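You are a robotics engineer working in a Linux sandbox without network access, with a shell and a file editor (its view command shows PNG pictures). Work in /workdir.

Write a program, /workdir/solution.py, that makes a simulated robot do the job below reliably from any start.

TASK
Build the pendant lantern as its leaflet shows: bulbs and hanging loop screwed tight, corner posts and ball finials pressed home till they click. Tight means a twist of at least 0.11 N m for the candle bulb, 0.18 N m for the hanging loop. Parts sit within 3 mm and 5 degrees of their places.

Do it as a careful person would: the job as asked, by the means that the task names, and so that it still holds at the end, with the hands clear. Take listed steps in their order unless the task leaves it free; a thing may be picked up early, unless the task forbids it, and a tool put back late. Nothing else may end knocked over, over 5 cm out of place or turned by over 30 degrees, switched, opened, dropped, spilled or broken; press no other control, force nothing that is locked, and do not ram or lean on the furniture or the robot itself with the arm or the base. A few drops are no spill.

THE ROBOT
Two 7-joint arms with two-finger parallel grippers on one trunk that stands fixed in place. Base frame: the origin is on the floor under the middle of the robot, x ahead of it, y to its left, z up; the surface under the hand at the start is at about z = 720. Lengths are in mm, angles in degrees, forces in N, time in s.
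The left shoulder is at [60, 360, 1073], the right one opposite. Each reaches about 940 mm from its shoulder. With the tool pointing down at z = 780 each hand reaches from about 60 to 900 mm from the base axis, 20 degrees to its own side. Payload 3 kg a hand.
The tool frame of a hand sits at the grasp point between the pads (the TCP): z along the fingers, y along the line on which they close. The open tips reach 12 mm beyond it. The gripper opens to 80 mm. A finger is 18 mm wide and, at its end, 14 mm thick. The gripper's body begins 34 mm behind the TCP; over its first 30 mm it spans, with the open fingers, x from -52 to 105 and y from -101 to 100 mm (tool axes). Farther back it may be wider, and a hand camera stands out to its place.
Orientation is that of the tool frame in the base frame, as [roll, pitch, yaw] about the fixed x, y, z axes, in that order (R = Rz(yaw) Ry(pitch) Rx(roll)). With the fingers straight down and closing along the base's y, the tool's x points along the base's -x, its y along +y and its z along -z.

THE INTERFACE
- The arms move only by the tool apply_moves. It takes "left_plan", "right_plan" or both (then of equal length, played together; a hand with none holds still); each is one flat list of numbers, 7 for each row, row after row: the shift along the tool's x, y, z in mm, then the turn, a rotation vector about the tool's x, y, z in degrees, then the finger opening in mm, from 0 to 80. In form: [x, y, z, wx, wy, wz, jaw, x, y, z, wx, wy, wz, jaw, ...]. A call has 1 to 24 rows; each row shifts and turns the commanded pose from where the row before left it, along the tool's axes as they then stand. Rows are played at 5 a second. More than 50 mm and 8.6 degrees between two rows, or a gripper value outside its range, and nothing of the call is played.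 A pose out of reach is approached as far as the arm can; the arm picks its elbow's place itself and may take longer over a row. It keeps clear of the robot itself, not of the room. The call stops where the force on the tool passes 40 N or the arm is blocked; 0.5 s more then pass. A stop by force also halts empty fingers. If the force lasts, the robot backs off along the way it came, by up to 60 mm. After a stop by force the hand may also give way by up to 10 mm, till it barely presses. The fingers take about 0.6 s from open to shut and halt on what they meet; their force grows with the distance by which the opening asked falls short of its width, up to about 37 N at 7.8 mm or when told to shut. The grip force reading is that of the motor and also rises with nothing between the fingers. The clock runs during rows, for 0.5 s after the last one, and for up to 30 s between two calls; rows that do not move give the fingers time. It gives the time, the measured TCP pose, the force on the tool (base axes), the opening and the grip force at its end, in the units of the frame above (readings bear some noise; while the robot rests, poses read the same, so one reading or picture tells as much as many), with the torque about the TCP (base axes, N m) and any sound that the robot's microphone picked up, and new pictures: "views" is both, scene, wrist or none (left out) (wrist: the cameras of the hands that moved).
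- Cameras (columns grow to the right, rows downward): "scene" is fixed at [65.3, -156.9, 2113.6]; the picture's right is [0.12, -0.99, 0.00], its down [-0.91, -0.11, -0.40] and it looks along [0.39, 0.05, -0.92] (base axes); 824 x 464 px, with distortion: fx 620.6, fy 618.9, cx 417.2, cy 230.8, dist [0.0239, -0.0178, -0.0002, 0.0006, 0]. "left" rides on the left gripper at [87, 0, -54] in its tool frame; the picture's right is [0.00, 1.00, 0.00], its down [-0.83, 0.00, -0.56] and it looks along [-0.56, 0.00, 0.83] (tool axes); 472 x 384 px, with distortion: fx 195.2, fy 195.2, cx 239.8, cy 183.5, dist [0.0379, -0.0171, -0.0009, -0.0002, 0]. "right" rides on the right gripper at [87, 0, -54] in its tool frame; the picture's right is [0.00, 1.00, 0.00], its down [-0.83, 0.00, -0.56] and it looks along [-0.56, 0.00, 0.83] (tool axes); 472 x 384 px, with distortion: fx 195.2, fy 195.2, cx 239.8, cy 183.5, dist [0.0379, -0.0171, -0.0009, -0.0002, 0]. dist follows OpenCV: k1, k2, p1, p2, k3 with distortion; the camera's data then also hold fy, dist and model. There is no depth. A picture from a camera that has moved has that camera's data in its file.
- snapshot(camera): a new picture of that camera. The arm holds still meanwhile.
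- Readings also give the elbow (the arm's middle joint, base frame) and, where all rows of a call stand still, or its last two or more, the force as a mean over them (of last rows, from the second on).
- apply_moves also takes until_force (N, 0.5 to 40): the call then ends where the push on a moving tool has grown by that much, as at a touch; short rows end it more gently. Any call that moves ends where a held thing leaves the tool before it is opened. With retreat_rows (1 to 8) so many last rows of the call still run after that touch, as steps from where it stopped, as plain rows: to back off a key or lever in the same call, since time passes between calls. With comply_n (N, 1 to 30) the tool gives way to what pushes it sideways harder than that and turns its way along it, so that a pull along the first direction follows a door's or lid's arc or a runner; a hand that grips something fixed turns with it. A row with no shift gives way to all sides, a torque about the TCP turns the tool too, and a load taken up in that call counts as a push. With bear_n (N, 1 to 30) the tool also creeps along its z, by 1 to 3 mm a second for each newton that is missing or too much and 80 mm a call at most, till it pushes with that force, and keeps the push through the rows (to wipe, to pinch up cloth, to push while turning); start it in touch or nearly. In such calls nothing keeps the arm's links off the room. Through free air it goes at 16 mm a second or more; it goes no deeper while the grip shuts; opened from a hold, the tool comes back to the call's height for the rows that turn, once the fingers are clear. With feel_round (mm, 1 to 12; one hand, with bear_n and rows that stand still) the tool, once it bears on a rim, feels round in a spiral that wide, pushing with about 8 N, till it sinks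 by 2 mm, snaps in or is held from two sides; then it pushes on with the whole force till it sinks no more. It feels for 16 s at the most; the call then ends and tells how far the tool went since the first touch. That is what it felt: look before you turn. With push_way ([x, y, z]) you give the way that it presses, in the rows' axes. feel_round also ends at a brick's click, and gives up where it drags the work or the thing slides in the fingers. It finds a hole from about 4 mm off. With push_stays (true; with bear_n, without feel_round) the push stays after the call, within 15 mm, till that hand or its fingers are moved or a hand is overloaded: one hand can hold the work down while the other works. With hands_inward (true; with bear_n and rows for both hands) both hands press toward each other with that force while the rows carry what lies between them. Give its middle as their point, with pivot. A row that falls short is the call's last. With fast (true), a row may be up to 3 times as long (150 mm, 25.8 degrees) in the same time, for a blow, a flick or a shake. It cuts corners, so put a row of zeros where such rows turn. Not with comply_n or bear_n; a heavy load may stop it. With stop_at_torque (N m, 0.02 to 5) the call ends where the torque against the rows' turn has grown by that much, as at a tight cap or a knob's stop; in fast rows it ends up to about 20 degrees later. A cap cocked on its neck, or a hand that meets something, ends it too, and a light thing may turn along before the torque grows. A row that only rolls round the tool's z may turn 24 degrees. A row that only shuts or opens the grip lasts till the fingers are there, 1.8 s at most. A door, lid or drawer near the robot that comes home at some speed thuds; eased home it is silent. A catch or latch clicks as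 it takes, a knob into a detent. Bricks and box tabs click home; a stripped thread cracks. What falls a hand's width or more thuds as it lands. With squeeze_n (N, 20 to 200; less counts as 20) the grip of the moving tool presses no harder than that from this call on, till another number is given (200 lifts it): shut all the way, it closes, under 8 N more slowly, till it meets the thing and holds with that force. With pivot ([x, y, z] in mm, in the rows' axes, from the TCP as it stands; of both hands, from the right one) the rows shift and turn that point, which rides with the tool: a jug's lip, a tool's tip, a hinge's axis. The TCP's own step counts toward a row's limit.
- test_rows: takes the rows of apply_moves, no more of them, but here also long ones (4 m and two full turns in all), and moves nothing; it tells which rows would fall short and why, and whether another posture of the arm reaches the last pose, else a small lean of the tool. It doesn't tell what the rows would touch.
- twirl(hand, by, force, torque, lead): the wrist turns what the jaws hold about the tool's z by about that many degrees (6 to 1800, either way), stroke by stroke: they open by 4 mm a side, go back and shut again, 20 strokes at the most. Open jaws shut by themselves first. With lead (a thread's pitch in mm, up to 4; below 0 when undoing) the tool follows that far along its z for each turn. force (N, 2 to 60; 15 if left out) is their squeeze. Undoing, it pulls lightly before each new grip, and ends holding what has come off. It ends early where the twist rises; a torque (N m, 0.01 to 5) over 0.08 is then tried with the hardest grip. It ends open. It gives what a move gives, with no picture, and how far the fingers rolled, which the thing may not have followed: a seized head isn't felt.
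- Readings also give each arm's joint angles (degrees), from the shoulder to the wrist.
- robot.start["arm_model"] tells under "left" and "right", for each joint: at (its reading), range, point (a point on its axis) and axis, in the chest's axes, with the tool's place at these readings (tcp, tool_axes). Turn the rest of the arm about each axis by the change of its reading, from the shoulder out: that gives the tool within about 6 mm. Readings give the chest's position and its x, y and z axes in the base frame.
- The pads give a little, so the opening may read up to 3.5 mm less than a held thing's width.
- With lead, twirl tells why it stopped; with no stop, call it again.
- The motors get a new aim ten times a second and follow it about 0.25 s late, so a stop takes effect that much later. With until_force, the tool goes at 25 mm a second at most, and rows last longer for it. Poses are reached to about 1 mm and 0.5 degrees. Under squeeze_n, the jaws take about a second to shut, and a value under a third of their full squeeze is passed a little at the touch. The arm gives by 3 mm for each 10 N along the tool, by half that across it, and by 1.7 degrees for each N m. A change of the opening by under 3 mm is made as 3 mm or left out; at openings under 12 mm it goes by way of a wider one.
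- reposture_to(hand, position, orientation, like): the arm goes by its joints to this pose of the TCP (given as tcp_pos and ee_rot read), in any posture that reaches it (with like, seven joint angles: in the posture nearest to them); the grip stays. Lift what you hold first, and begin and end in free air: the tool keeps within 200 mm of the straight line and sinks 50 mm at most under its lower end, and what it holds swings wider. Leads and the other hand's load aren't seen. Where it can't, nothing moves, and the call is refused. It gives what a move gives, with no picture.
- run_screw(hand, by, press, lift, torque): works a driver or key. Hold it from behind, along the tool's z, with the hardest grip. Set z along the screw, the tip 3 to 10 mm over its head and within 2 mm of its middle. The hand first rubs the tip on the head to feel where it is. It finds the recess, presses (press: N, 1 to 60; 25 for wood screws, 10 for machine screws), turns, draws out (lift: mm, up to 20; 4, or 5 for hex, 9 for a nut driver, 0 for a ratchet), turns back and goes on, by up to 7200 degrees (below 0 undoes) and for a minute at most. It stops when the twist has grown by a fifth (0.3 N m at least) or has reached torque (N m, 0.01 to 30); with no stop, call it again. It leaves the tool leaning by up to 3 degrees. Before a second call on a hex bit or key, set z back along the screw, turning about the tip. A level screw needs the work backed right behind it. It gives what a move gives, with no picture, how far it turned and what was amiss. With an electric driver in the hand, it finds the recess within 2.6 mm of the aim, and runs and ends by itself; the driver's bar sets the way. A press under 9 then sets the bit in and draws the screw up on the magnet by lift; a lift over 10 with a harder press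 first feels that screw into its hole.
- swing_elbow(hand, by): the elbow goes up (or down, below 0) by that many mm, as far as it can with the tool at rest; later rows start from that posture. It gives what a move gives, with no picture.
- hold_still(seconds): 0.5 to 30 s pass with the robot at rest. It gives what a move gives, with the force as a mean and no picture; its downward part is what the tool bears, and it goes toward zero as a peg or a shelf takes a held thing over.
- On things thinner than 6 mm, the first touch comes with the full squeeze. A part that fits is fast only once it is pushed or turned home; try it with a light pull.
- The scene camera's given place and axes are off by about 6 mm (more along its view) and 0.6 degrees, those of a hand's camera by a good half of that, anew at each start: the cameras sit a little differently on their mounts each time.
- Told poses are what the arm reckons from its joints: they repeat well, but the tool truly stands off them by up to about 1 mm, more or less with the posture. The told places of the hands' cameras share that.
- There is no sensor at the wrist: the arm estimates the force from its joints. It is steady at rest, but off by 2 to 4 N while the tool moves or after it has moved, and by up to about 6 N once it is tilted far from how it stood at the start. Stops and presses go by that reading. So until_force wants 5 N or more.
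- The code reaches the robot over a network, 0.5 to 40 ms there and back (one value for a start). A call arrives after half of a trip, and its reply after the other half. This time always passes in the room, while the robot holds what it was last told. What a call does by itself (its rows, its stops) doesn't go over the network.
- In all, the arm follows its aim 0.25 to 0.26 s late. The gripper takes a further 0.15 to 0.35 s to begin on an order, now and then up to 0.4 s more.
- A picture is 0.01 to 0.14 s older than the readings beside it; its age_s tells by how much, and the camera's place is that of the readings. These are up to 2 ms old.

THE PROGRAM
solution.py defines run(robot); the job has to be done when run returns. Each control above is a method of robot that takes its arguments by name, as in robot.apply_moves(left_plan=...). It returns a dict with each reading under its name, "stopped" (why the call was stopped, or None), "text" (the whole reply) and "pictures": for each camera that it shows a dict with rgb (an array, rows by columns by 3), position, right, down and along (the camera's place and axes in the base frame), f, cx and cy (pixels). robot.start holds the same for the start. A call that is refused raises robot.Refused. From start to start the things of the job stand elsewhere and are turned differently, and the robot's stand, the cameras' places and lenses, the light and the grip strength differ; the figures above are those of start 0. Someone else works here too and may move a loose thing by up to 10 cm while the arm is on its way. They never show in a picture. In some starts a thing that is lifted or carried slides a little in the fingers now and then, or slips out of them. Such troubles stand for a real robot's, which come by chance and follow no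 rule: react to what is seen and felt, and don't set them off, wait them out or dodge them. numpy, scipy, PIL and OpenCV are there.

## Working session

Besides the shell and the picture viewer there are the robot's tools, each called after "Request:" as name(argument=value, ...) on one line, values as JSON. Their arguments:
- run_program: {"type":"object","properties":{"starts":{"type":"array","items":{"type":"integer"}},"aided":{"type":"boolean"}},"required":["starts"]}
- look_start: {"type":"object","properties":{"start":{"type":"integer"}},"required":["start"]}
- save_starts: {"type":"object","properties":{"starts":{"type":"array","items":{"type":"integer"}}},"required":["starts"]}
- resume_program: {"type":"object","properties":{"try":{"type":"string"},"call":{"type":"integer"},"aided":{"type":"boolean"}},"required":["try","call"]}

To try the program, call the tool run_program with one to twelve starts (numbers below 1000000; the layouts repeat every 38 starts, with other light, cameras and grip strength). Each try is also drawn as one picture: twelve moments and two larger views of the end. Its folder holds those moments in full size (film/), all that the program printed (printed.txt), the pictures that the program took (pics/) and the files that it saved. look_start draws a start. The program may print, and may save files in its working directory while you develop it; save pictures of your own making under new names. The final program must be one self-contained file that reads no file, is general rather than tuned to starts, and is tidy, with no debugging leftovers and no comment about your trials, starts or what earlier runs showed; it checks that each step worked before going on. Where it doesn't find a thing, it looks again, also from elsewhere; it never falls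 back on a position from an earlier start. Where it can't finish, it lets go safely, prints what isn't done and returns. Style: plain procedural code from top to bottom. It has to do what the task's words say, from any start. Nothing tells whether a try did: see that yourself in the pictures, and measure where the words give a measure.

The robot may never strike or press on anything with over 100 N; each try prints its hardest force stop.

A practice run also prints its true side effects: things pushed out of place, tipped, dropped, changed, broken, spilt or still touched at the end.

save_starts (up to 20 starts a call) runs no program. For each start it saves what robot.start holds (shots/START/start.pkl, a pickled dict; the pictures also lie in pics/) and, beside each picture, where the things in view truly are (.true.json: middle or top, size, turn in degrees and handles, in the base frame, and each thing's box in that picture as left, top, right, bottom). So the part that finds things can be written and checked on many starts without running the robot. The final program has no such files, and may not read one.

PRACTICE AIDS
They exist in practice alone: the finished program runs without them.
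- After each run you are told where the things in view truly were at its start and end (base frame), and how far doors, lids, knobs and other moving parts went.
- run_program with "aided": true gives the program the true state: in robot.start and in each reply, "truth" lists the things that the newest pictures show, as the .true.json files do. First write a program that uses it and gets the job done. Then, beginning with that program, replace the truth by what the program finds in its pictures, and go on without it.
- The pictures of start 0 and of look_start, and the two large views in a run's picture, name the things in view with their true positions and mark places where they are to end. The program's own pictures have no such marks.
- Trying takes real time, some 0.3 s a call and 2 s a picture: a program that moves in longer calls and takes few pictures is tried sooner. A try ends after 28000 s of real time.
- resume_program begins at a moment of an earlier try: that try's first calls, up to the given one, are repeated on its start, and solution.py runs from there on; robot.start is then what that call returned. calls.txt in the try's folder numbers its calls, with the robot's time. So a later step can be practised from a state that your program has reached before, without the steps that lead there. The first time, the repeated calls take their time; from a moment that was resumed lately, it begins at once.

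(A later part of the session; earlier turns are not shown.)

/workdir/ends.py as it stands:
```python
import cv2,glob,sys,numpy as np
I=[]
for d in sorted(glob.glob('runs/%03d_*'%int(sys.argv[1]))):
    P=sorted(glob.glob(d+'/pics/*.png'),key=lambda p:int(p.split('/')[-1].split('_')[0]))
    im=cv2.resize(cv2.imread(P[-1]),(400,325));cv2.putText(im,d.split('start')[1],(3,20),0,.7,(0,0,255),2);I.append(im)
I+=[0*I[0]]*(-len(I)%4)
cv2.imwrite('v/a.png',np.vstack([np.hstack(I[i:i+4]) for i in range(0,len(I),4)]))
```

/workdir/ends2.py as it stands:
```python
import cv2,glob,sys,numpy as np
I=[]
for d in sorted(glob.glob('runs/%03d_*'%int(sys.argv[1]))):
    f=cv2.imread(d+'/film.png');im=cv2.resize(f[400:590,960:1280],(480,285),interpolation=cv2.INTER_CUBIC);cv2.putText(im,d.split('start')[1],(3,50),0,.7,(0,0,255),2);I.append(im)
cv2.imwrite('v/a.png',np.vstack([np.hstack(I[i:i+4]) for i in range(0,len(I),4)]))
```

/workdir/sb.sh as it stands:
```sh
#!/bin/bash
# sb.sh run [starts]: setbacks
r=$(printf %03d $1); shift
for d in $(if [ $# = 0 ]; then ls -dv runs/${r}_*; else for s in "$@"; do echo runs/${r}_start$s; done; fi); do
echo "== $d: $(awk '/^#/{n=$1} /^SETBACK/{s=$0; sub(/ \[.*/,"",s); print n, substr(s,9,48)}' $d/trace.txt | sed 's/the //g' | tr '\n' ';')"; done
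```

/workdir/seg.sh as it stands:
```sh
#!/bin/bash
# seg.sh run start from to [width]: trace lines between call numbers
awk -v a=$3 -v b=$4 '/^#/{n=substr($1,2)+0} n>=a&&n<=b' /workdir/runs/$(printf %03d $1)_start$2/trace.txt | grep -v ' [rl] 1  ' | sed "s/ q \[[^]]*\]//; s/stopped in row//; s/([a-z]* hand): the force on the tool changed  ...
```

Request:
run_program(starts=[241,242,243,244,245,246,247,248,249,251,252,253])

```text
start 241: the program ran to its end; ended at 2260 s after 977 calls; force stops 0; side effects: none; picture: runs/055_start241/film.png
truly, at the start (base frame, mm): lantern base middle [534.0, -154.0, 765.0], turned 87.0 degrees; drip cup middle [894.0, -219.0, 726.0], turned 43.0 degrees; candle sleeve middle [701.0, -183.0, 747.0], turned 119.0 degrees; drip cup middle [546.0, -322.0, 726.0], turned 114.0 degrees; candle sleeve middle [403.0, -160.0, 747.0], turned 94.0 degrees; drip cup middle [747.0, -279.0, 726.0], turned -48.0 degrees; candle sleeve middle [433.0, -314.0, 747.0], turned 83.0 degrees; lantern roof middle [639.0, 89.0, 756.0], turned -63.0 degrees; crown collar middle [714.0, -122.0, 726.0], turned 58.0 degrees; candle bulb middle [747.0, -450.0, 736.0], turned -144.0 degrees; candle bulb middle [400.0, -238.0, 736.0], turned -122.0 degrees; candle bulb middle [440.0, -482.0, 736.0], turned 155.0 degrees; corner post middle [547.0, 274.0, 825.0], turned -87.0 degrees; ball finial middle [431.0, 90.0, 729.0], turned -100.0 degrees; corner post middle [603.0, 277.0, 825.0], turned -87.0 degrees; ball finial middle [470.0, 34.0, 729.0], turned 123.0 degrees
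truly, at the end (base frame, mm): lantern base middle [534.0, -154.0, 765.0], turned 87.0 degrees; drip cup middle [497.0, -152.0, 748.0], turned -21.0 degrees; candle sleeve middle [550.0, -188.0, 781.0], turned 116.0 degrees; drip cup middle [554.0, -122.0, 748.0], turned 111.0 degrees; candle sleeve middle [554.0, -123.0, 781.0], turned 90.0 degrees; drip cup middle [551.0, -186.0, 748.0], turned -51.0 degrees; candle sleeve middle [497.0, -151.0, 781.0], turned 80.0 degrees; lantern roof middle [534.0, -154.0, 939.0], turned -94.0 degrees; crown collar middle [533.0, -154.0, 961.0], turned 115.0 degrees; candle bulb middle [550.0, -187.0, 837.0], turned -39.0 degrees; candle bulb middle [497.0, -152.0, 837.0], turned -144.0 degrees; candle bulb middle [554.0, -123.0, 837.0], turned 127.0 degrees; corner post middle [603.0, -230.0, 826.0], turned 177.0 degrees; ball finial middle [610.0, -85.0, 928.0], turned 49.0 degrees; ball finial middle [464.0, -77.0, 928.0], turned -168.0 degrees; corner post middle [457.0, -223.0, 826.0], turned -93.0 degrees
The lantern is built.

start 242: the program ran to its end; ended at 2092 s after 875 calls; force stops 0; side effects: none; picture: runs/055_start242/film.png
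truly, at the start (base frame, mm): lantern base middle [662.0, -136.0, 765.0], turned -86.0 degrees; drip cup middle [715.0, -321.0, 726.0], turned 36.0 degrees; candle sleeve middle [569.0, 13.0, 747.0], turned 125.0 degrees; drip cup middle [810.0, -91.0, 726.0], turned 10.0 degrees; candle sleeve middle [488.0, -331.0, 747.0], turned 91.0 degrees; drip cup middle [834.0, -342.0, 726.0], turned 155.0 degrees; candle sleeve middle [777.0, -276.0, 747.0], turned 56.0 degrees; lantern roof middle [713.0, 100.0, 756.0], turned -88.0 degrees; crown collar middle [796.0, -203.0, 726.0], turned 56.0 degrees; candle bulb middle [502.0, -487.0, 736.0], turned 82.0 degrees; candle bulb middle [594.0, -270.0, 736.0], turned 114.0 degrees; candle bulb middle [805.0, -417.0, 736.0], turned 128.0 degrees; corner post middle [572.0, 276.0, 825.0], turned -89.0 degrees; ball finial middle [570.0, 106.0, 729.0], turned -125.0 degrees; corner post middle [628.0, 277.0, 825.0], turned -89.0 degrees; ball finial middle [510.0, 116.0, 729.0], turned -21.0 degrees
truly, at the end (base frame, mm): lantern base middle [662.0, -137.0, 765.0], turned -87.0 degrees; drip cup middle [699.0, -134.0, 748.0], turned 53.0 degrees; candle sleeve middle [699.0, -134.0, 781.0], turned 113.0 degrees; drip cup middle [642.0, -106.0, 748.0], turned -16.0 degrees; candle sleeve middle [642.0, -107.0, 781.0], turned 95.0 degrees; drip cup middle [646.0, -171.0, 748.0], turned 159.0 degrees; candle sleeve middle [646.0, -171.0, 781.0], turned 59.0 degrees; lantern roof middle [662.0, -137.0, 939.0], turned -87.0 degrees; crown collar middle [661.0, -137.0, 961.0], turned 60.0 degrees; candle bulb middle [646.0, -170.0, 837.0], turned -124.0 degrees; candle bulb middle [642.0, -106.0, 837.0], turned 105.0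 degrees; candle bulb middle [699.0, -135.0, 837.0], turned -48.0 degrees; corner post middle [739.0, -206.0, 826.0], turned -87.0 degrees; ball finial middle [731.0, -60.0, 928.0], turned 75.0 degrees; corner post middle [731.0, -60.0, 826.0], turned -87.0 degrees; ball finial middle [739.0, -206.0, 928.0], turned -79.0 degrees
The lantern is built.

start 243: the program ran to its end; ended at 2097 s after 850 calls; force stops 0; side effects: none; picture: runs/055_start243/film.png
truly, at the start (base frame, mm): lantern base middle [616.0, -170.0, 765.0], turned -88.0 degrees; drip cup middle [457.0, 5.0, 726.0], turned 76.0 degrees; candle sleeve middle [432.0, -379.0, 747.0], turned 44.0 degrees; drip cup middle [458.0, -575.0, 726.0], turned -24.0 degrees; candle sleeve middle [552.0, -558.0, 747.0], turned 39.0 degrees; drip cup middle [766.0, -113.0, 726.0], turned 38.0 degrees; candle sleeve middle [668.0, -296.0, 747.0], turned 50.0 degrees; lantern roof middle [700.0, 36.0, 756.0], turned 90.0 degrees; crown collar middle [808.0, -478.0, 726.0], turned -25.0 degrees; candle bulb middle [810.0, -361.0, 736.0], turned -53.0 degrees; candle bulb middle [587.0, -347.0, 736.0], turned 0.0 degrees; candle bulb middle [810.0, -236.0, 736.0], turned -77.0 degrees; corner post middle [605.0, 207.0, 825.0], turned -79.0 degrees; ball finial middle [439.0, -71.0, 729.0], turned 84.0 degrees; corner post middle [660.0, 217.0, 825.0], turned -79.0 degrees; ball finial middle [499.0, -304.0, 729.0], turned 102.0 degrees
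truly, at the end (base frame, mm): lantern base middle [615.0, -171.0, 765.0], turned -87.0 degrees; drip cup middle [652.0, -169.0, 748.0], turned 79.0 degrees; candle sleeve middle [595.0, -140.0, 781.0], turned 47.0 degrees; drip cup middle [598.0, -203.0, 748.0], turned -21.0 degrees; candle sleeve middle [598.0, -204.0, 781.0], turned 43.0 degrees; drip cup middle [596.0, -140.0, 748.0], turned 25.0 degrees; candle sleeve middle [652.0, -170.0, 781.0], turned 37.0 degrees; lantern roof middle [615.0, -171.0, 939.0], turned 92.0 degrees; crown collar middle [615.0, -171.0, 961.0], turned -23.0 degrees; candle bulb middle [599.0, -204.0, 837.0], turned -93.0 degrees; candle bulb middle [652.0, -169.0, 837.0], turned -77.0 degrees; candle bulb middle [595.0, -140.0, 837.0], turned 147.0 degrees; corner post middle [692.0, -240.0, 826.0], turned -87.0 degrees; ball finial middle [692.0, -240.0, 928.0], turned -97.0 degrees; corner post middle [685.0, -94.0, 826.0], turned -88.0 degrees; ball finial middle [685.0, -94.0, 928.0], turned 70.0 degrees
The lantern is built.

start 244: the program ran to its end; ended at 1989 s after 832 calls; force stops 0; side effects: none; picture: runs/055_start244/film.png
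truly, at the start (base frame, mm): lantern base middle [685.0, 66.0, 765.0], turned -94.0 degrees; drip cup middle [495.0, -194.0, 726.0], turned 8.0 degrees; candle sleeve middle [804.0, -188.0, 747.0], turned 110.0 degrees; drip cup middle [885.0, -203.0, 726.0], turned -153.0 degrees; candle sleeve middle [714.0, -117.0, 747.0], turned -168.0 degrees; drip cup middle [870.0, -84.0, 726.0], turned 97.0 degrees; candle sleeve middle [723.0, -382.0, 747.0], turned 133.0 degrees; lantern roof middle [681.0, 268.0, 756.0], turned -94.0 degrees; crown collar middle [551.0, -103.0, 726.0], turned 174.0 degrees; candle bulb middle [897.0, -123.0, 735.0], turned -83.0 degrees; candle bulb middle [810.0, -289.0, 736.0], turned -70.0 degrees; candle bulb middle [724.0, -194.0, 736.0], turned 27.0 degrees; corner post middle [533.0, 435.0, 825.0], turned -93.0 degrees; ball finial middle [489.0, 79.0, 729.0], turned 42.0 degrees; corner post middle [589.0, 432.0, 825.0], turned -93.0 degrees; ball finial middle [533.0, -9.0, 729.0], turned -175.0 degrees
truly, at the end (base frame, mm): lantern base middle [685.0, 66.0, 765.0], turned -94.0 degrees; drip cup middle [722.0, 63.0, 748.0], turned 3.0 degrees; candle sleeve middle [668.0, 99.0, 781.0], turned 106.0 degrees; drip cup middle [668.0, 100.0, 748.0], turned 171.0 degrees; candle sleeve middle [722.0, 63.0, 781.0], turned -154.0 degrees; drip cup middle [664.0, 36.0, 748.0], turned -177.0 degrees; candle sleeve middle [664.0, 36.0, 781.0], turned 130.0 degrees; lantern roof middle [685.0, 66.0, 939.0], turned -95.0 degrees; crown collar middle [685.0, 66.0, 961.0], turned 161.0 degrees; candle bulb middle [664.0, 36.0, 837.0], turned -19.0 degrees; candle bulb middle [669.0, 100.0, 837.0], turned -175.0 degrees; candle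 bulb middle [722.0, 64.0, 837.0], turned -10.0 degrees; corner post middle [617.0, 144.0, 826.0], turned -94.0 degrees; ball finial middle [753.0, -12.0, 928.0], turned -91.0 degrees; corner post middle [607.0, -1.0, 826.0], turned -94.0 degrees; ball finial middle [617.0, 144.0, 928.0], turned 152.0 degrees
The lantern is built.

start 245: the program ran to its end; ended at 2152 s after 920 calls; force stops 0; side effects: none; picture: runs/055_start245/film.png
truly, at the start (base frame, mm): lantern base middle [744.0, 14.0, 765.0], turned 89.0 degrees; drip cup middle [494.0, -243.0, 726.0], turned -30.0 degrees; candle sleeve middle [613.0, -97.0, 747.0], turned 29.0 degrees; drip cup middle [573.0, 164.0, 726.0], turned -30.0 degrees; candle sleeve middle [486.0, -15.0, 747.0], turned 126.0 degrees; drip cup middle [635.0, -255.0, 726.0], turned -89.0 degrees; candle sleeve middle [763.0, -404.0, 747.0], turned 134.0 degrees; lantern roof middle [726.0, 213.0, 756.0], turned -91.0 degrees; crown collar middle [536.0, -133.0, 726.0], turned 18.0 degrees; candle bulb middle [606.0, 19.0, 736.0], turned 56.0 degrees; candle bulb middle [843.0, -124.0, 736.0], turned -147.0 degrees; candle bulb middle [703.0, -416.0, 736.0], turned -34.0 degrees; corner post middle [610.0, 361.0, 825.0], turned -89.0 degrees; ball finial middle [621.0, 87.0, 729.0], turned -55.0 degrees; corner post middle [665.0, 362.0, 825.0], turned -89.0 degrees; ball finial middle [524.0, -73.0, 729.0], turned 16.0 degrees
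truly, at the end (base frame, mm): lantern base middle [743.0, 14.0, 765.0], turned 89.0 degrees; drip cup middle [707.0, 16.0, 748.0], turned -31.0 degrees; candle sleeve middle [761.0, -19.0, 781.0], turned 27.0 degrees; drip cup middle [763.0, 45.0, 748.0], turned -31.0 degrees; candle sleeve middle [763.0, 46.0, 781.0], turned 125.0 degrees; drip cup middle [761.0, -18.0, 748.0], turned -90.0 degrees; candle sleeve middle [706.0, 15.0, 781.0], turned 132.0 degrees; lantern roof middle [743.0, 14.0, 939.0], turned -92.0 degrees; crown collar middle [743.0, 14.0, 961.0], turned 15.0 degrees; candle bulb middle [761.0, -18.0, 837.0], turned -69.0 degrees; candle bulb middle [706.0, 15.0, 837.0], turned 174.0 degrees; candle bulb middle [763.0, 46.0, 837.0], turned 175.0 degrees; corner post middle [815.0, -60.0, 826.0], turned 179.0 degrees; ball finial middle [672.0, 89.0, 928.0], turned 141.0 degrees; corner post middle [818.0, 86.0, 826.0], turned -91.0 degrees; ball finial middle [818.0, 86.0, 928.0], turned 78.0 degrees
Setback: it took a push to get at a bulb.
The lantern is built.

start 246: the program ran to its end; ended at 2264 s after 951 calls; force stops 0; side effects: none; picture: runs/055_start246/film.png
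truly, at the start (base frame, mm): lantern base middle [621.0, -149.0, 765.0], turned 106.0 degrees; drip cup middle [765.0, -253.0, 726.0], turned -115.0 degrees; candle sleeve middle [479.0, -352.0, 747.0], turned 96.0 degrees; drip cup middle [538.0, -328.0, 726.0], turned 114.0 degrees; candle sleeve middle [598.0, -304.0, 747.0], turned 63.0 degrees; drip cup middle [626.0, -543.0, 726.0], turned -161.0 degrees; candle sleeve middle [600.0, -358.0, 747.0], turned 128.0 degrees; lantern roof middle [705.0, 65.0, 756.0], turned -90.0 degrees; crown collar middle [848.0, -140.0, 726.0], turned -162.0 degrees; candle bulb middle [858.0, -394.0, 736.0], turned 149.0 degrees; candle bulb middle [731.0, -292.0, 736.0], turned 81.0 degrees; candle bulb middle [745.0, -387.0, 736.0], turned 61.0 degrees; corner post middle [603.0, 224.0, 825.0], turned -97.0 degrees; ball finial middle [486.0, 223.0, 729.0], turned 64.0 degrees; corner post middle [659.0, 217.0, 825.0], turned -97.0 degrees; ball finial middle [558.0, -14.0, 729.0], turned -97.0 degrees
truly, at the end (base frame, mm): lantern base middle [621.0, -150.0, 765.0], turned 107.0 degrees; drip cup middle [629.0, -114.0, 748.0], turned -113.0 degrees; candle sleeve middle [586.0, -160.0, 781.0], turned 98.0 degrees; drip cup middle [586.0, -161.0, 748.0], turned 116.0 degrees; candle sleeve middle [648.0, -176.0, 781.0], turned 66.0 degrees; drip cup middle [648.0, -175.0, 748.0], turned -144.0 degrees; candle sleeve middle [630.0, -114.0, 781.0], turned 131.0 degrees; lantern roof middle [621.0, -150.0, 939.0], turned -74.0 degrees; crown collar middle [621.0, -150.0, 961.0], turned -71.0 degrees; candle bulb middle [586.0, -160.0, 837.0], turned 176.0 degrees; candle bulb middle [648.0, -175.0, 837.0], turned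 -63.0 degrees; candle bulb middle [630.0, -114.0, 837.0], turned 146.0 degrees; corner post middle [712.0, -198.0, 826.0], turned -163.0 degrees; ball finial middle [712.0, -198.0, 928.0], turned -99.0 degrees; corner post middle [670.0, -59.0, 826.0], turned -73.0 degrees; ball finial middle [530.0, -101.0, 928.0], turned -125.0 degrees
Setback: there is no clear way for the right hand.
Setback: a finial is no longer where it was.
The lantern is built.

start 247: the program ran to its end; ended at 2299 s after 976 calls; force stops 0; side effects: none; picture: runs/055_start247/film.png
truly, at the start (base frame, mm): lantern base middle [565.0, -121.0, 765.0], turned 99.0 degrees; drip cup middle [390.0, -399.0, 726.0], turned -144.0 degrees; candle sleeve middle [735.0, -189.0, 747.0], turned 19.0 degrees; drip cup middle [726.0, -405.0, 726.0], turned -70.0 degrees; candle sleeve middle [474.0, -532.0, 747.0], turned -60.0 degrees; drip cup middle [432.0, 30.0, 726.0], turned -7.0 degrees; candle sleeve middle [437.0, -332.0, 747.0], turned -139.0 degrees; lantern roof middle [590.0, 141.0, 756.0], turned -86.0 degrees; crown collar middle [364.0, -293.0, 726.0], turned 157.0 degrees; candle bulb middle [694.0, -259.0, 736.0], turned 81.0 degrees; candle bulb middle [385.0, -462.0, 735.0], turned -84.0 degrees; candle bulb middle [526.0, -304.0, 736.0], turned 93.0 degrees; corner post middle [532.0, 283.0, 825.0], turned -89.0 degrees; ball finial middle [719.0, 42.0, 729.0], turned 8.0 degrees; corner post middle [588.0, 284.0, 825.0], turned -89.0 degrees; ball finial middle [388.0, -178.0, 729.0], turned -89.0 degrees
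truly, at the end (base frame, mm): lantern base middle [565.0, -121.0, 765.0], turned 98.0 degrees; drip cup middle [528.0, -127.0, 748.0], turned 91.0 degrees; candle sleeve middle [587.0, -151.0, 781.0], turned 12.0 degrees; drip cup middle [578.0, -86.0, 748.0], turned -72.0 degrees; candle sleeve middle [579.0, -87.0, 781.0], turned -66.0 degrees; drip cup middle [588.0, -150.0, 748.0], turned -17.0 degrees; candle sleeve middle [527.0, -127.0, 781.0], turned -115.0 degrees; lantern roof middle [565.0, -121.0, 939.0], turned -82.0 degrees; crown collar middle [565.0, -121.0, 961.0], turned 164.0 degrees; candle bulb middle [588.0, -150.0, 837.0], turned -27.0 degrees; candle bulb middle [578.0, -87.0, 837.0], turned -115.0 degrees; candle bulb middle [528.0, -127.0, 837.0], turned 170.0 degrees; corner post middle [647.0, -183.0, 826.0], turned -172.0 degrees; ball finial middle [482.0, -60.0, 928.0], turned 87.0 degrees; corner post middle [482.0, -60.0, 826.0], turned -82.0 degrees; ball finial middle [503.0, -204.0, 928.0], turned -154.0 degrees
Setback: the cup slid in the fingers.
Setback: the roof slipped out of the fingers.
The lantern is built.

start 248: the program ran to its end; ended at 2093 s after 909 calls; force stops 0; side effects: none; picture: runs/055_start248/film.png
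truly, at the start (base frame, mm): lantern base middle [675.0, 0.0, 765.0], turned -90.0 degrees; drip cup middle [910.0, -146.0, 726.0], turned -34.0 degrees; candle sleeve middle [550.0, -105.0, 747.0], turned 73.0 degrees; drip cup middle [494.0, 71.0, 726.0], turned 144.0 degrees; candle sleeve middle [777.0, -157.0, 747.0], turned 106.0 degrees; drip cup middle [803.0, 31.0, 726.0], turned -170.0 degrees; candle sleeve middle [600.0, -142.0, 747.0], turned 50.0 degrees; lantern roof middle [654.0, 244.0, 756.0], turned -10.0 degrees; crown collar middle [857.0, -324.0, 726.0], turned -122.0 degrees; candle bulb middle [467.0, -178.0, 736.0], turned -72.0 degrees; candle bulb middle [711.0, -141.0, 736.0], turned 179.0 degrees; candle bulb middle [531.0, -395.0, 736.0], turned 25.0 degrees; corner post middle [596.0, 404.0, 825.0], turned -93.0 degrees; ball finial middle [513.0, 230.0, 729.0], turned -175.0 degrees; corner post middle [652.0, 400.0, 825.0], turned -93.0 degrees; ball finial middle [791.0, 239.0, 729.0], turned -131.0 degrees
truly, at the end (base frame, mm): lantern base middle [675.0, 0.0, 765.0], turned -90.0 degrees; drip cup middle [658.0, 32.0, 748.0], turned -64.0 degrees; candle sleeve middle [656.0, -32.0, 781.0], turned 75.0 degrees; drip cup middle [712.0, 0.0, 748.0], turned 145.0 degrees; candle sleeve middle [657.0, 32.0, 781.0], turned 107.0 degrees; drip cup middle [656.0, -32.0, 748.0], turned -125.0 degrees; candle sleeve middle [712.0, 0.0, 781.0], turned 48.0 degrees; lantern roof middle [675.0, 0.0, 939.0], turned -1.0 degrees; crown collar middle [676.0, 0.0, 961.0], turned -123.0 degrees; candle bulb middle [712.0, 0.0, 837.0], turned 115.0 degrees; candle bulb middle [657.0, 32.0, 837.0], turned 159.0 degrees; candle bulb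 middle [657.0, -32.0, 837.0], turned -60.0 degrees; corner post middle [748.0, -74.0, 826.0], turned -90.0 degrees; ball finial middle [748.0, -74.0, 928.0], turned -113.0 degrees; corner post middle [602.0, -73.0, 826.0], turned -90.0 degrees; ball finial middle [602.0, -73.0, 928.0], turned -164.0 degrees
Setback: the roof slipped out of the fingers.
The lantern is built.

start 249: the program ran to its end; ended at 2076 s after 942 calls; force stops 0; side effects: none; picture: runs/055_start249/film.png
truly, at the start (base frame, mm): lantern base middle [739.0, -76.0, 765.0], turned -88.0 degrees; drip cup middle [868.0, -481.0, 726.0], turned 179.0 degrees; candle sleeve middle [530.0, -45.0, 747.0], turned -119.0 degrees; drip cup middle [553.0, -229.0, 726.0], turned -137.0 degrees; candle sleeve middle [652.0, -195.0, 747.0], turned 124.0 degrees; drip cup middle [652.0, -536.0, 726.0], turned -131.0 degrees; candle sleeve middle [746.0, -513.0, 747.0], turned -4.0 degrees; lantern roof middle [755.0, 115.0, 756.0], turned -90.0 degrees; crown collar middle [801.0, -242.0, 726.0], turned 127.0 degrees; candle bulb middle [650.0, -274.0, 736.0], turned -44.0 degrees; candle bulb middle [814.0, -497.0, 736.0], turned -120.0 degrees; candle bulb middle [796.0, -360.0, 736.0], turned 78.0 degrees; corner post middle [615.0, 273.0, 825.0], turned -94.0 degrees; ball finial middle [530.0, 190.0, 729.0], turned 108.0 degrees; corner post middle [671.0, 269.0, 825.0], turned -94.0 degrees; ball finial middle [841.0, 288.0, 729.0], turned -178.0 degrees
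truly, at the end (base frame, mm): lantern base middle [738.0, -76.0, 765.0], turned -88.0 degrees; drip cup middle [718.0, -44.0, 748.0], turned 152.0 degrees; candle sleeve middle [775.0, -75.0, 781.0], turned -116.0 degrees; drip cup middle [776.0, -74.0, 748.0], turned -134.0 degrees; candle sleeve middle [718.0, -45.0, 781.0], turned 127.0 degrees; drip cup middle [721.0, -109.0, 748.0], turned -128.0 degrees; candle sleeve middle [721.0, -109.0, 781.0], turned 0.0 degrees; lantern roof middle [738.0, -76.0, 939.0], turned -88.0 degrees; crown collar middle [739.0, -77.0, 961.0], turned 128.0 degrees; candle bulb middle [775.0, -74.0, 837.0], turned -78.0 degrees; candle bulb middle [721.0, -109.0, 837.0], turned -35.0 degrees; candle bulb middle [719.0, -45.0, 837.0], turned 163.0 degrees; corner post middle [815.0, -146.0, 826.0], turned -87.0 degrees; ball finial middle [815.0, -146.0, 928.0], turned -112.0 degrees; corner post middle [808.0, 0.0, 826.0], turned -87.0 degrees; ball finial middle [662.0, -6.0, 928.0], turned 162.0 degrees
Setback: a collar is no longer where it was.
The lantern is built.

start 251: the program ran to its end; ended at 2171 s after 884 calls; force stops 0; side effects: none; picture: runs/055_start251/film.png
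truly, at the start (base frame, mm): lantern base middle [728.0, -30.0, 765.0], turned -18.0 degrees; drip cup middle [574.0, -225.0, 726.0], turned 94.0 degrees; candle sleeve middle [457.0, -299.0, 747.0], turned 28.0 degrees; drip cup middle [764.0, -218.0, 726.0], turned 38.0 degrees; candle sleeve middle [586.0, -139.0, 747.0], turned -9.0 degrees; drip cup middle [905.0, -124.0, 726.0], turned -171.0 degrees; candle sleeve middle [848.0, -256.0, 747.0], turned 33.0 degrees; lantern roof middle [752.0, 198.0, 756.0], turned -95.0 degrees; crown collar middle [598.0, -442.0, 726.0], turned 53.0 degrees; candle bulb middle [513.0, -311.0, 736.0], turned -47.0 degrees; candle bulb middle [496.0, -63.0, 736.0], turned 149.0 degrees; candle bulb middle [844.0, -322.0, 736.0], turned -78.0 degrees; corner post middle [574.0, 408.0, 825.0], turned -93.0 degrees; ball finial middle [504.0, 398.0, 729.0], turned -21.0 degrees; corner post middle [630.0, 405.0, 825.0], turned -93.0 degrees; ball finial middle [556.0, 252.0, 729.0], turned -158.0 degrees
truly, at the end (base frame, mm): lantern base middle [727.0, -30.0, 765.0], turned -18.0 degrees; drip cup middle [752.0, -58.0, 748.0], turned 106.0 degrees; candle sleeve middle [739.0, 6.0, 781.0], turned 26.0 degrees; drip cup middle [738.0, 5.0, 748.0], turned 20.0 degrees; candle sleeve middle [752.0, -58.0, 781.0], turned -13.0 degrees; drip cup middle [692.0, -38.0, 748.0], turned 156.0 degrees; candle sleeve middle [691.0, -38.0, 781.0], turned 32.0 degrees; lantern roof middle [727.0, -30.0, 939.0], turned -109.0 degrees; crown collar middle [727.0, -30.0, 961.0], turned 49.0 degrees; candle bulb middle [738.0, 5.0, 837.0], turned 172.0 degrees; candle bulb middle [752.0, -57.0, 837.0], turned -68.0 degrees; candle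 bulb middle [691.0, -38.0, 837.0], turned 171.0 degrees; corner post middle [680.0, 62.0, 826.0], turned -108.0 degrees; ball finial middle [680.0, 62.0, 928.0], turned 65.0 degrees; corner post middle [635.0, -77.0, 826.0], turned -108.0 degrees; ball finial middle [819.0, 17.0, 928.0], turned 79.0 degrees
Setback: a finial is no longer where it was.
The lantern is built.

start 252: the program ran to its end; ended at 1958 s after 823 calls; force stops 0; side effects: none; picture: runs/055_start252/film.png
truly, at the start (base frame, mm): lantern base middle [601.0, -28.0, 765.0], turned -90.0 degrees; drip cup middle [415.0, -171.0, 726.0], turned 91.0 degrees; candle sleeve middle [464.0, -16.0, 747.0], turned -87.0 degrees; drip cup middle [469.0, -434.0, 726.0], turned 83.0 degrees; candle sleeve middle [850.0, -85.0, 747.0], turned -9.0 degrees; drip cup middle [743.0, 29.0, 726.0], turned -69.0 degrees; candle sleeve middle [496.0, -248.0, 747.0], turned 4.0 degrees; lantern roof middle [630.0, 168.0, 756.0], turned -84.0 degrees; crown collar middle [728.0, -290.0, 726.0], turned 178.0 degrees; candle bulb middle [347.0, -142.0, 736.0], turned 103.0 degrees; candle bulb middle [717.0, -246.0, 736.0], turned -91.0 degrees; candle bulb middle [676.0, -208.0, 736.0], turned -63.0 degrees; corner post middle [532.0, 358.0, 825.0], turned -86.0 degrees; ball finial middle [448.0, 77.0, 729.0], turned 95.0 degrees; corner post middle [587.0, 362.0, 825.0], turned -86.0 degrees; ball finial middle [410.0, -21.0, 729.0], turned 174.0 degrees
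truly, at the end (base frame, mm): lantern base middle [600.0, -28.0, 765.0], turned -90.0 degrees; drip cup middle [638.0, -29.0, 748.0], turned 97.0 degrees; candle sleeve middle [636.0, -28.0, 781.0], turned -87.0 degrees; drip cup middle [583.0, -61.0, 748.0], turned 83.0 degrees; drip cup middle [582.0, 3.0, 748.0], turned -99.0 degrees; candle sleeve middle [582.0, -60.0, 781.0], turned 3.0 degrees; lantern roof middle [600.0, -28.0, 939.0], turned -91.0 degrees; crown collar middle [600.0, -29.0, 961.0], turned 178.0 degrees; candle bulb middle [637.0, -28.0, 837.0], turned 100.0 degrees; candle bulb middle [582.0, -60.0, 837.0], turned -64.0 degrees; candle bulb middle [582.0, 4.0, 837.0], turned 159.0 degrees; corner post middle [528.0, 45.0, 826.0], turned -90.0 degrees; ball finial middle [674.0, 45.0, 928.0], turned 41.0 degrees; corner post middle [527.0, -101.0, 826.0], turned -90.0 degrees; ball finial middle [528.0, 45.0, 928.0], turned 169.0 degrees; corner post middle [674.0, 45.0, 826.0], turned 180.0 degrees
The lantern is built.

start 253: the program ran to its end; ended at 2210 s after 899 calls; force stops 0; side effects: none; picture: runs/055_start253/film.png
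truly, at the start (base frame, mm): lantern base middle [675.0, -50.0, 765.0], turned -90.0 degrees; drip cup middle [885.0, -285.0, 726.0], turned 120.0 degrees; candle sleeve middle [588.0, -446.0, 747.0], turned 166.0 degrees; drip cup middle [482.0, -74.0, 726.0], turned -130.0 degrees; candle sleeve middle [791.0, -266.0, 747.0], turned 11.0 degrees; drip cup middle [598.0, -288.0, 726.0], turned -180.0 degrees; candle sleeve middle [813.0, -17.0, 747.0], turned 115.0 degrees; lantern roof middle [644.0, 204.0, 756.0], turned 98.0 degrees; crown collar middle [751.0, -440.0, 726.0], turned 44.0 degrees; candle bulb middle [656.0, -187.0, 736.0], turned 83.0 degrees; candle bulb middle [523.0, -106.0, 736.0], turned -72.0 degrees; candle bulb middle [468.0, -175.0, 736.0], turned -83.0 degrees; corner post middle [645.0, 358.0, 825.0], turned -91.0 degrees; ball finial middle [444.0, 134.0, 729.0], turned -50.0 degrees; corner post middle [701.0, 357.0, 825.0], turned -91.0 degrees; ball finial middle [822.0, -99.0, 729.0], turned 131.0 degrees
truly, at the end (base frame, mm): lantern base middle [675.0, -50.0, 765.0], turned -90.0 degrees; drip cup middle [656.0, -17.0, 748.0], turned 90.0 degrees; candle sleeve middle [712.0, -50.0, 781.0], turned 166.0 degrees; drip cup middle [656.0, -82.0, 748.0], turned -40.0 degrees; candle sleeve middle [656.0, -82.0, 781.0], turned 15.0 degrees; drip cup middle [712.0, -49.0, 748.0], turned -179.0 degrees; candle sleeve middle [656.0, -19.0, 781.0], turned 116.0 degrees; lantern roof middle [675.0, -49.0, 939.0], turned 90.0 degrees; crown collar middle [675.0, -50.0, 961.0], turned 44.0 degrees; candle bulb middle [656.0, -18.0, 837.0], turned 160.0 degrees; candle bulb middle [656.0, -82.0, 837.0], turned -126.0 degrees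; candle bulb middle [712.0, -50.0, 837.0], turned 115.0 degrees; corner post middle [748.0, -122.0, 826.0], turned 1.0 degrees; ball finial middle [748.0, -122.0, 928.0], turned -111.0 degrees; corner post middle [747.0, 24.0, 826.0], turned -90.0 degrees; ball finial middle [601.0, 23.0, 928.0], turned 110.0 degrees
The lantern is built.
```

```bash
cd /workdir && python3 ends.py 55 && ./sb.sh 55 | cut -c1-220
```

```text
== runs/055_start241: 
== runs/055_start242: 
== runs/055_start243: 
== runs/055_start244: 
== runs/055_start245: #75 it took a push to get at a bulb;
== runs/055_start246: #619 there is no clear way for right hand;#734 a finial is no longer where it was;
== runs/055_start247: #77 cup slid in fingers;#600 roof slipped out of fingers;
== runs/055_start248: #564 roof slipped out of fingers;
== runs/055_start249: #754 a collar is no longer where it was;
== runs/055_start251: #614 a finial is no longer where it was;
== runs/055_start252: 
== runs/055_start253: 
```

View /workdir/v/a.png

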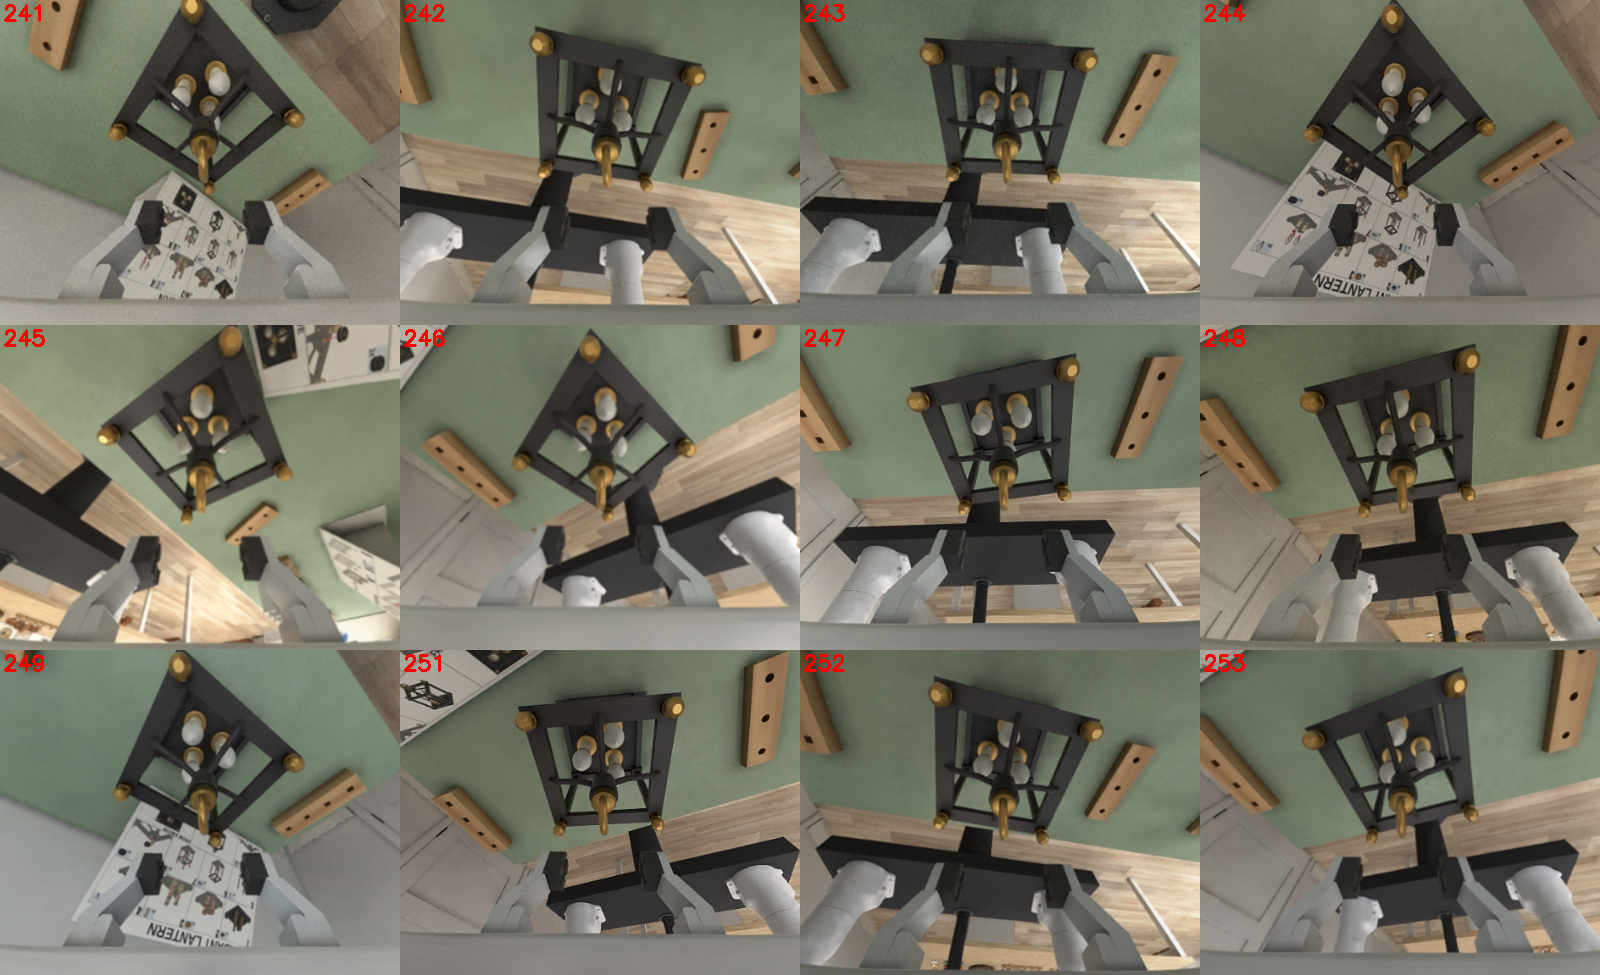

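```bash
cd /workdir && for d in runs/055_*; do echo $d clicks $(grep -c "click" $d/trace.txt) torque $(grep -c "rose to the torque" $d/trace.txt) thud $(grep -c thud $d/trace.txt) crack $(grep -c crack $d/trace.txt) loopseat $(grep "SEAT loop" $d/trace.txt | tail -1); done; ./seg.sh 55 246 600 622 200 | grep -v "^ fit" | tail -32; grep -h -B3 "SETBACK there is no clear" runs/05[345]*/trace.txt | cut -c1-200
```

```text
runs/055_start241 clicks 0 torque 8 thud 0 crack 0 loopseat SEAT loop [ 0.1 -0.2 0.7] 0.74
runs/055_start242 clicks 0 torque 8 thud 0 crack 0 loopseat SEAT loop [0.1 0.2 0.2] 0.72
runs/055_start243 clicks 0 torque 8 thud 0 crack 0 loopseat SEAT loop [-0. 0.3 0.6] 0.69
runs/055_start244 clicks 0 torque 8 thud 0 crack 0 loopseat SEAT loop [-0.2 -0.1 0.5] 0.84
runs/055_start245 clicks 0 torque 8 thud 0 crack 0 loopseat SEAT loop [ 0. -0.5 2.2] 0.59
runs/055_start246 clicks 0 torque 8 thud 0 crack 0 loopseat SEAT loop [ 0. -0.1 0.6] 0.72
runs/055_start247 clicks 0 torque 8 thud 0 crack 0 loopseat SEAT loop [ 0.1 -0.1 0.7] 0.79
runs/055_start248 clicks 0 torque 8 thud 0 crack 0 loopseat SEAT loop [ 0.1 -0.2 0.6] 0.76
runs/055_start249 clicks 0 torque 8 thud 0 crack 0 loopseat SEAT loop [-0.3 0.2 0.5] 0.73
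runs/055_start251 clicks 0 torque 8 thud 0 crack 0 loopseat SEAT loop [0.1 0.1 0.6] 0.89
runs/055_start252 clicks 0 torque 8 thud 0 crack 0 loopseat SEAT loop [ 0.2 0.1 -0. ] 0.79
runs/055_start253 clicks 0 torque 8 thud 0 crack 0 loopseat SEAT loop [ 0.2 -0. 0. ] 0.77
#600 t1354 r 7 uf7.0} [714. -202.9 937.9] [106.8 -90.5 0.3] F [1. 4. 1.1] w 16.7 39.2 6 FORCE 
#602 t1356 r 1 uf10.0} [713.1 -203.2 941.3] [107.3 -90.1 0.2] F [1.8 4.6 -0.6] w 16.7 38.7 
#603 t1358 r 7 uf7.0} [713. -203.1 931.7] [107.1 -90.2 0.2] F [1.4 2.9 1.2] w 16.7 39.2 
 PECKS finial 5 True
#604 t1359 r 4 jaw [713. -203.1 931.7] [107.1 -90.2 0.2] F [1.5 2.7 1.8] w 36.7 0.1 
#605 t1361 r 6 [713.4 -204. 976.9] [107.1 -90.2 0.2] F [1.8 4.7 1.] w 36.7 0.1 
#606 t1366 r 14 [713.2 -198.6 970.4] [104.1 -0.1 -0.] F [2.8 0.5 0.5] w 36.7 0.0 
#607 t1367 r 4 jaw [713.1 -198.8 969.5] [104.1 -0.1 -0.] F [2.5 0.5 0.4] w 0.0 30.2 
#608 t1372 r 23 uf28.0} [714.1 -198.1 953.6] [104.2 -0.1 0.1] F [2.6 0.4 3.6] w 0.0 30.2 23 FORCE {'heard': 'snap'}
#609 t1374 r 6 [713.3 -198.9 997.7] [104.1 -0.1 0.] F [0.9 0.3 0.1] w 0.0 30.6 
#610 t1376 r 4 jaw [713.1 -198.9 997.8] [104.2 -0.1 0.1] F [0.8 0.4 0.1] w 48.5 0.1 
#612 look 113
 SIGHT roof 227 0.91
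 SEAT finial [-0. -0.1 1.2] 0.96
CHECKPOINT 612 finial
PLAN finial right [462.9 28.8 727.9] tilt 86.0 dir 56 yaw 145.6 pick [55.6 -4. 0.] to [572.4 -240.5 916.] [91.8 -90. -0.]
#613 t1408 r swing_elbow {'by': 300} [713. -198.8 997.8] [104.2 -0.1 0.1] F [2.1 0.1 0.2] w 48.5 0.0 {'right hand out of reach, approached as far as the arm can': 'row 1'}
#614 t1442 r 17 [472.1 41.3 838.6] [55.5 -3.9 -0.3] F [2.7 1.3 0.6] w 33.4 0.0 
#615 t1443 r swing_elbow {'by': 300} [472. 41.5 838.8] [55.5 -3.9 -0.3] F [2. 0.1 1.2] w 33.4 0.1 {'right hand out of reach, approached as far as the arm can': 'row 1'}
#616 t1462 r 7 [471.8 39. 1040.4] [55.5 -0.1 0.2] F [3.2 0.6 0.8] w 33.4 0.0 
#617 t1463 r swing_elbow {'by': 300} [471.8 39.1 1040.] [55.5 -0.1 0.2] F [3.1 0.6 0.7] w 33.4 0.0 {'right hand out of reach, approached as far as the arm can': 'row 1'}
#618 t1495 r 7 [470. 40.3 838.4] [55.6 -3.7 -0.1] F [1.8 0.2 -1.1] w 33.4 0.2 
#619 t1496 r swing_elbow {'by': 300} [470.2 40.4 838.7] [55.6 -3.7 -0.1] F [1.8 0.2 -1.1] w 33.4 0.1 {'right hand out of reach, approached as far as the arm can': 'row 1'}
SETBACK there is no clear way for the right hand ['build', 'build_in', 'bring', 'transfer', 'take', 'travel', 'make_way']
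#620 t1517 r 4 jaw [470.2 40.4 838.7] [55.6 -3.7 -0.1] F [1.7 0.3 -1.1] w 33.4 0.1 
#621 t1518 r 3 [470.3 40.1 858.9] [55.5 -3.7 -0.1] F [2.3 -0.2 -0.3] w 33.4 0.1 
#622 t1520 l 4 jaw [379.1 559.3 1082.1] [30.1 -0. 0.2] F [1.5 -1.2 -0.4] w 44.6 0.0 
#716 t1780 l swing_elbow {'by': 300} [ 321.8 -145.8 1040.1] [ 9.6 -0.1 -0. ] F [ 0.6  0.1 -1.5] w 33.7 0.1 q [ 27   7  37 116  -5  58  76]  {'left hand out of reach, approached as far as the arm can':
#717 t1814 l 16  [ 322.4 -145.3  839.8] [ 9.9 -3.8  0. ] F [ 1.2 -0.9 -1.7] w 33.7 0.1 q [ 35  28  28 123 -29  35  94]  
#718 t1815 l swing_elbow {'by': 300} [ 322.3 -145.2  839.8] [ 9.9 -3.8  0. ] F [ 1.2  0.2 -2.3] w 33.7 0.1 q [ 47  25  16 123 -19  32  87]  {'left hand out of reach, approached as far as the arm can':
SETBACK there is no clear way for the left hand ['build', 'build_in', 'bring', 'transfer', 'take', 'travel', 'make_way']
--
#764 t1916 l swing_elbow {'by': 300} [ 680.9   40.  1040. ] [ 0.1 15.   0.1] F [ 2.2 -0.3 -1.6] w 79.9 0.1 q [12 42 21 61 -7 92 31]  {'left hand out of reach, approached as far as the arm can': 'row 1
#765 t1949 l 13  [ 322.2 -145.4 1040.7] [12.6  0.2 -0. ] F [ 2.  -0.3 -1.1] w 33.3 0.1 q [ 27   7  36 116  -4  58  78]  
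#766 t1950 l swing_elbow {'by': 300} [ 322.4 -145.3 1040.7] [12.6  0.3 -0. ] F [ 2.  -0.3 -1.3] w 33.3 0.0 q [ 27   7  36 116  -4  58  78]  {'left hand out of reach, approached as far as the arm can':
SETBACK there is no clear way for the left hand ['build', 'build_in', 'bring', 'transfer', 'take', 'travel', 'make_way']
--
#836 t1853 r swing_elbow {'by': 300} [ 381.7  101.  1039.2] [109.    0.4   0.1] F [0.8 2.  1.7] w 33.8 0.1 q [ 29   5  27 118  -3  58 -52]  {'right hand out of reach, approached as far as the arm can'
#837 t1885 r 7  [382.3 102.  839.3] [109.    3.8  -0.2] F [0.5 1.3 0.9] w 33.8 0.2 q [ 34  26  21 122 -21  37 -39]  
#838 t1885 r swing_elbow {'by': 300} [382.5 101.9 839.5] [109.    3.7  -0.2] F [0.5 1.4 0.8] w 33.8 0.1 q [ 34  26  21 122 -21  37 -39]  {'right hand out of reach, approached as far as the arm can': '
SETBACK there is no clear way for the right hand ['build', 'build_in', 'bring', 'transfer', 'take', 'travel', 'make_way']
--
#704 t1709 r swing_elbow {'by': 300} [ 426.1   61.6 1040. ] [11.9 -0.  -0.2] F [ 0.3 -0.6 -0.8] w 33.7 0.0 q [ 22   4  28 119  -2  58  39]  {'right hand out of reach, approached as far as the arm can'
#705 t1742 r 12  [428.   60.9 840.2] [ 11.8 -11.3  -0. ] F [ 1.1  0.8 -1.5] w 33.7 0.0 q [ 29  23  18 129 -36  23  66]  
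#706 t1743 r swing_elbow {'by': 300} [428.   60.9 840.3] [ 11.8 -11.3  -0. ] F [ 1.   0.9 -1.4] w 33.7 0.1 q [ 29  23  18 129 -36  23  66]  {'right hand out of reach, approached as far as the arm can'
SETBACK there is no clear way for the right hand ['build', 'build_in', 'bring', 'transfer', 'take', 'travel', 'make_way']
--
#617 t1463 r swing_elbow {'by': 300} [ 471.8   39.1 1040. ] [55.5 -0.1  0.2] F [3.1 0.6 0.7] w 33.4 0.0 q [ 29   6  15 116  -2  58 -10]  {'right hand out of reach, approached as far as the arm can': '
#618 t1495 r 7  [470.   40.3 838.4] [55.6 -3.7 -0.1] F [ 1.8  0.2 -1.1] w 33.4 0.2 q [ 33  25  11 125  -8  27  -6]  
#619 t1496 r swing_elbow {'by': 300} [470.2  40.4 838.7] [55.6 -3.7 -0.1] F [ 1.8  0.2 -1.1] w 33.4 0.1 q [ 33  25  11 125  -8  27  -6]  {'right hand out of reach, approached as far as the arm can': '
SETBACK there is no clear way for the right hand ['build', 'build_in', 'bring', 'transfer', 'take', 'travel', 'make_way']
```

```bash
cd /workdir && for d in runs/055_*; do echo -n "$(grep -c "snap" $d/trace.txt) "; done; echo; tail -52 runs/055_start245/trace.txt | grep -v "^   fit\|jaw" | cut -c1-250 | sed 's/q \[[^]]*\]//' | tail -30; python3 ends2.py 55
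```

```text
8 8 8 8 8 8 8 8 8 8 8 8 
#895 t2067 l 4 {'squeeze_n': 20} [ 743.9   13.6 1013.4] [-32.   -0.1  -0.1] F [-0.4 -3.   1.1] w 6.6 27.7   
#896 t2072 l 24 {'stop_at_torque': 0.4} [ 743.4   13.9 1012.7] [-212.1    0.1   -0.2] F [-1.  -0.7 -0.2] w 6.6 28.0   
#897 t2074 l 4 {'squeeze_n': 200} [ 743.4   13.9 1012.7] [-212.1    0.1   -0.2] F [-0.6 -0.9 -0.3] w 47.5 0.0   
#898 t2079 l 24  [ 743.2   13.4 1013. ] [-32.   -0.1   0.1] F [ 0.6 -0.7 -0.6] w 47.5 0.0   
#899 t2082 l 4 {'squeeze_n': 20} [ 743.3   13.6 1013. ] [-32.   -0.1   0.1] F [ 0.  -0.1 -0.1] w 6.6 28.4   
#900 t2087 l 24 {'stop_at_torque': 0.4} [ 743.4   13.6 1012.3] [-212.     0.1   -0. ] F [ 1.3 -0.7 -0.6] w 6.6 28.9   
#901 t2089 l 4 {'squeeze_n': 200} [ 743.4   13.6 1012.4] [-212.     0.1   -0. ] F [ 1.6 -0.3 -0.6] w 48.2 0.1   
#902 t2094 l 24  [ 743.9   13.6 1012.7] [-32.1  -0.2  -0.1] F [ 0.4 -1.5  0.4] w 48.2 0.0   
#903 t2097 l 4 {'squeeze_n': 20} [ 743.8   13.4 1012.3] [-32.   -0.1  -0.1] F [ 0.6 -2.4 -0.5] w 6.6 27.6   
#904 t2100 l 7 {'stop_at_torque': 0.4} [ 743.5   13.4 1012.1] [-84.6  -0.1   0. ] F [-2.8 -4.7  0.9] w 6.6 28.0   
#905 t2102 l 4 {'squeeze_n': 200} [ 743.6   13.5 1012.2] [-84.6  -0.1   0. ] F [-1.8 -3.1  0.5] w 47.5 0.1   
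#906 t2102 l 1  [ 743.5   13.4 1012.2] [-84.6  -0.1   0. ] F [-1.8 -3.1  0.7] w 47.5 0.1   
#907 t2122 l twirl {'by': 127.25824912579792, 'force': 15, 'lead': 1.5, 'torque': 0.3} [ 743.2   13.1 1012. ] [-118.4    0.2   -0.1] F [-0.9 -1.3 -1.1] w 33.7 0.0  the twist at the wrist rose to the torque asked for {'f
#908 t2124 l 4 {'squeeze_n': 200} [ 743.3   13.1 1012. ] [-118.4    0.2   -0.1] F [-0.8 -1.  -0.9] w 47.5 0.1   
#909 t2124 l 1  [ 743.2   13.1 1012. ] [-118.4    0.2   -0.1] F [-0.8 -1.3 -0.8] w 47.5 0.2   
#910 look 165 ['build_in', 'screw_tight', 'square_on']
   SIGHT roof 227 0.98
   SQUARE loop [-0.4 -1. ] 0.68 64.49157453231855 61.60034906549598 248.7643745494106
#911 t2126 l 1  [ 743.6   13.6 1011.8] [-115.8    0.2   -0.1] F [ 0.4 -1.7 -1.8] w 47.5 0.1   
#912 t2138 l twirl {'by': 96.3498236581165, 'force': 15, 'lead': 1.5, 'torque': 0.3} [ 743.1   13.8 1012.1] [-123.6    0.3   -0. ] F [ 1.1  0.2 -1.2] w 13.6 0.1  the twist at the wrist rose to the torque asked for {'fin
#913 t2140 l 4 {'squeeze_n': 200} [ 743.1   13.8 1012.1] [-123.6    0.3   -0. ] F [ 1.1  0.2 -1.3] w 47.7 0.0   
#914 t2142 l 6  [ 742.8   12.9 1057.5] [-123.6    0.2   -0. ] F [0.1 0.1 0.3] w 47.7 0.1   
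#915 t2142 l 1  [ 742.6   12.9 1057.4] [-123.6    0.3   -0. ] F [-0.3  0.6  0.3] w 47.7 0.1   
#916 look 166 ['build', 'build_in', 'check_seat']
   SIGHT roof 216 0.99
   SEAT loop [ 0.  -0.5  2.2] 0.59
#917 t2144 r 4 {'squeeze_n': 200} [ 380.  -559.9 1080.5] [-30.    0.2  -0. ] F [-2.1 -1.2  1.4] w 49.3 0.0   
#918 t2145 l 4 {'squeeze_n': 200} [ 742.6   12.9 1057.4] [-123.6    0.3   -0. ] F [-0.6  0.4  0.4] w 47.7 0.1   
#919 t2150 l 22  [ 379.3  559.7 1081.7] [30.1  0.3  0.2] F [-0.3 -1.9 -1.1] w 47.7 0.0   
#920 t2152 l reposture_to  [ 379.8  560.7 1079.5] [30.  -0.3 -0.1] F [ 0.2 -1.1  1.2] w 47.7 0.0   
```

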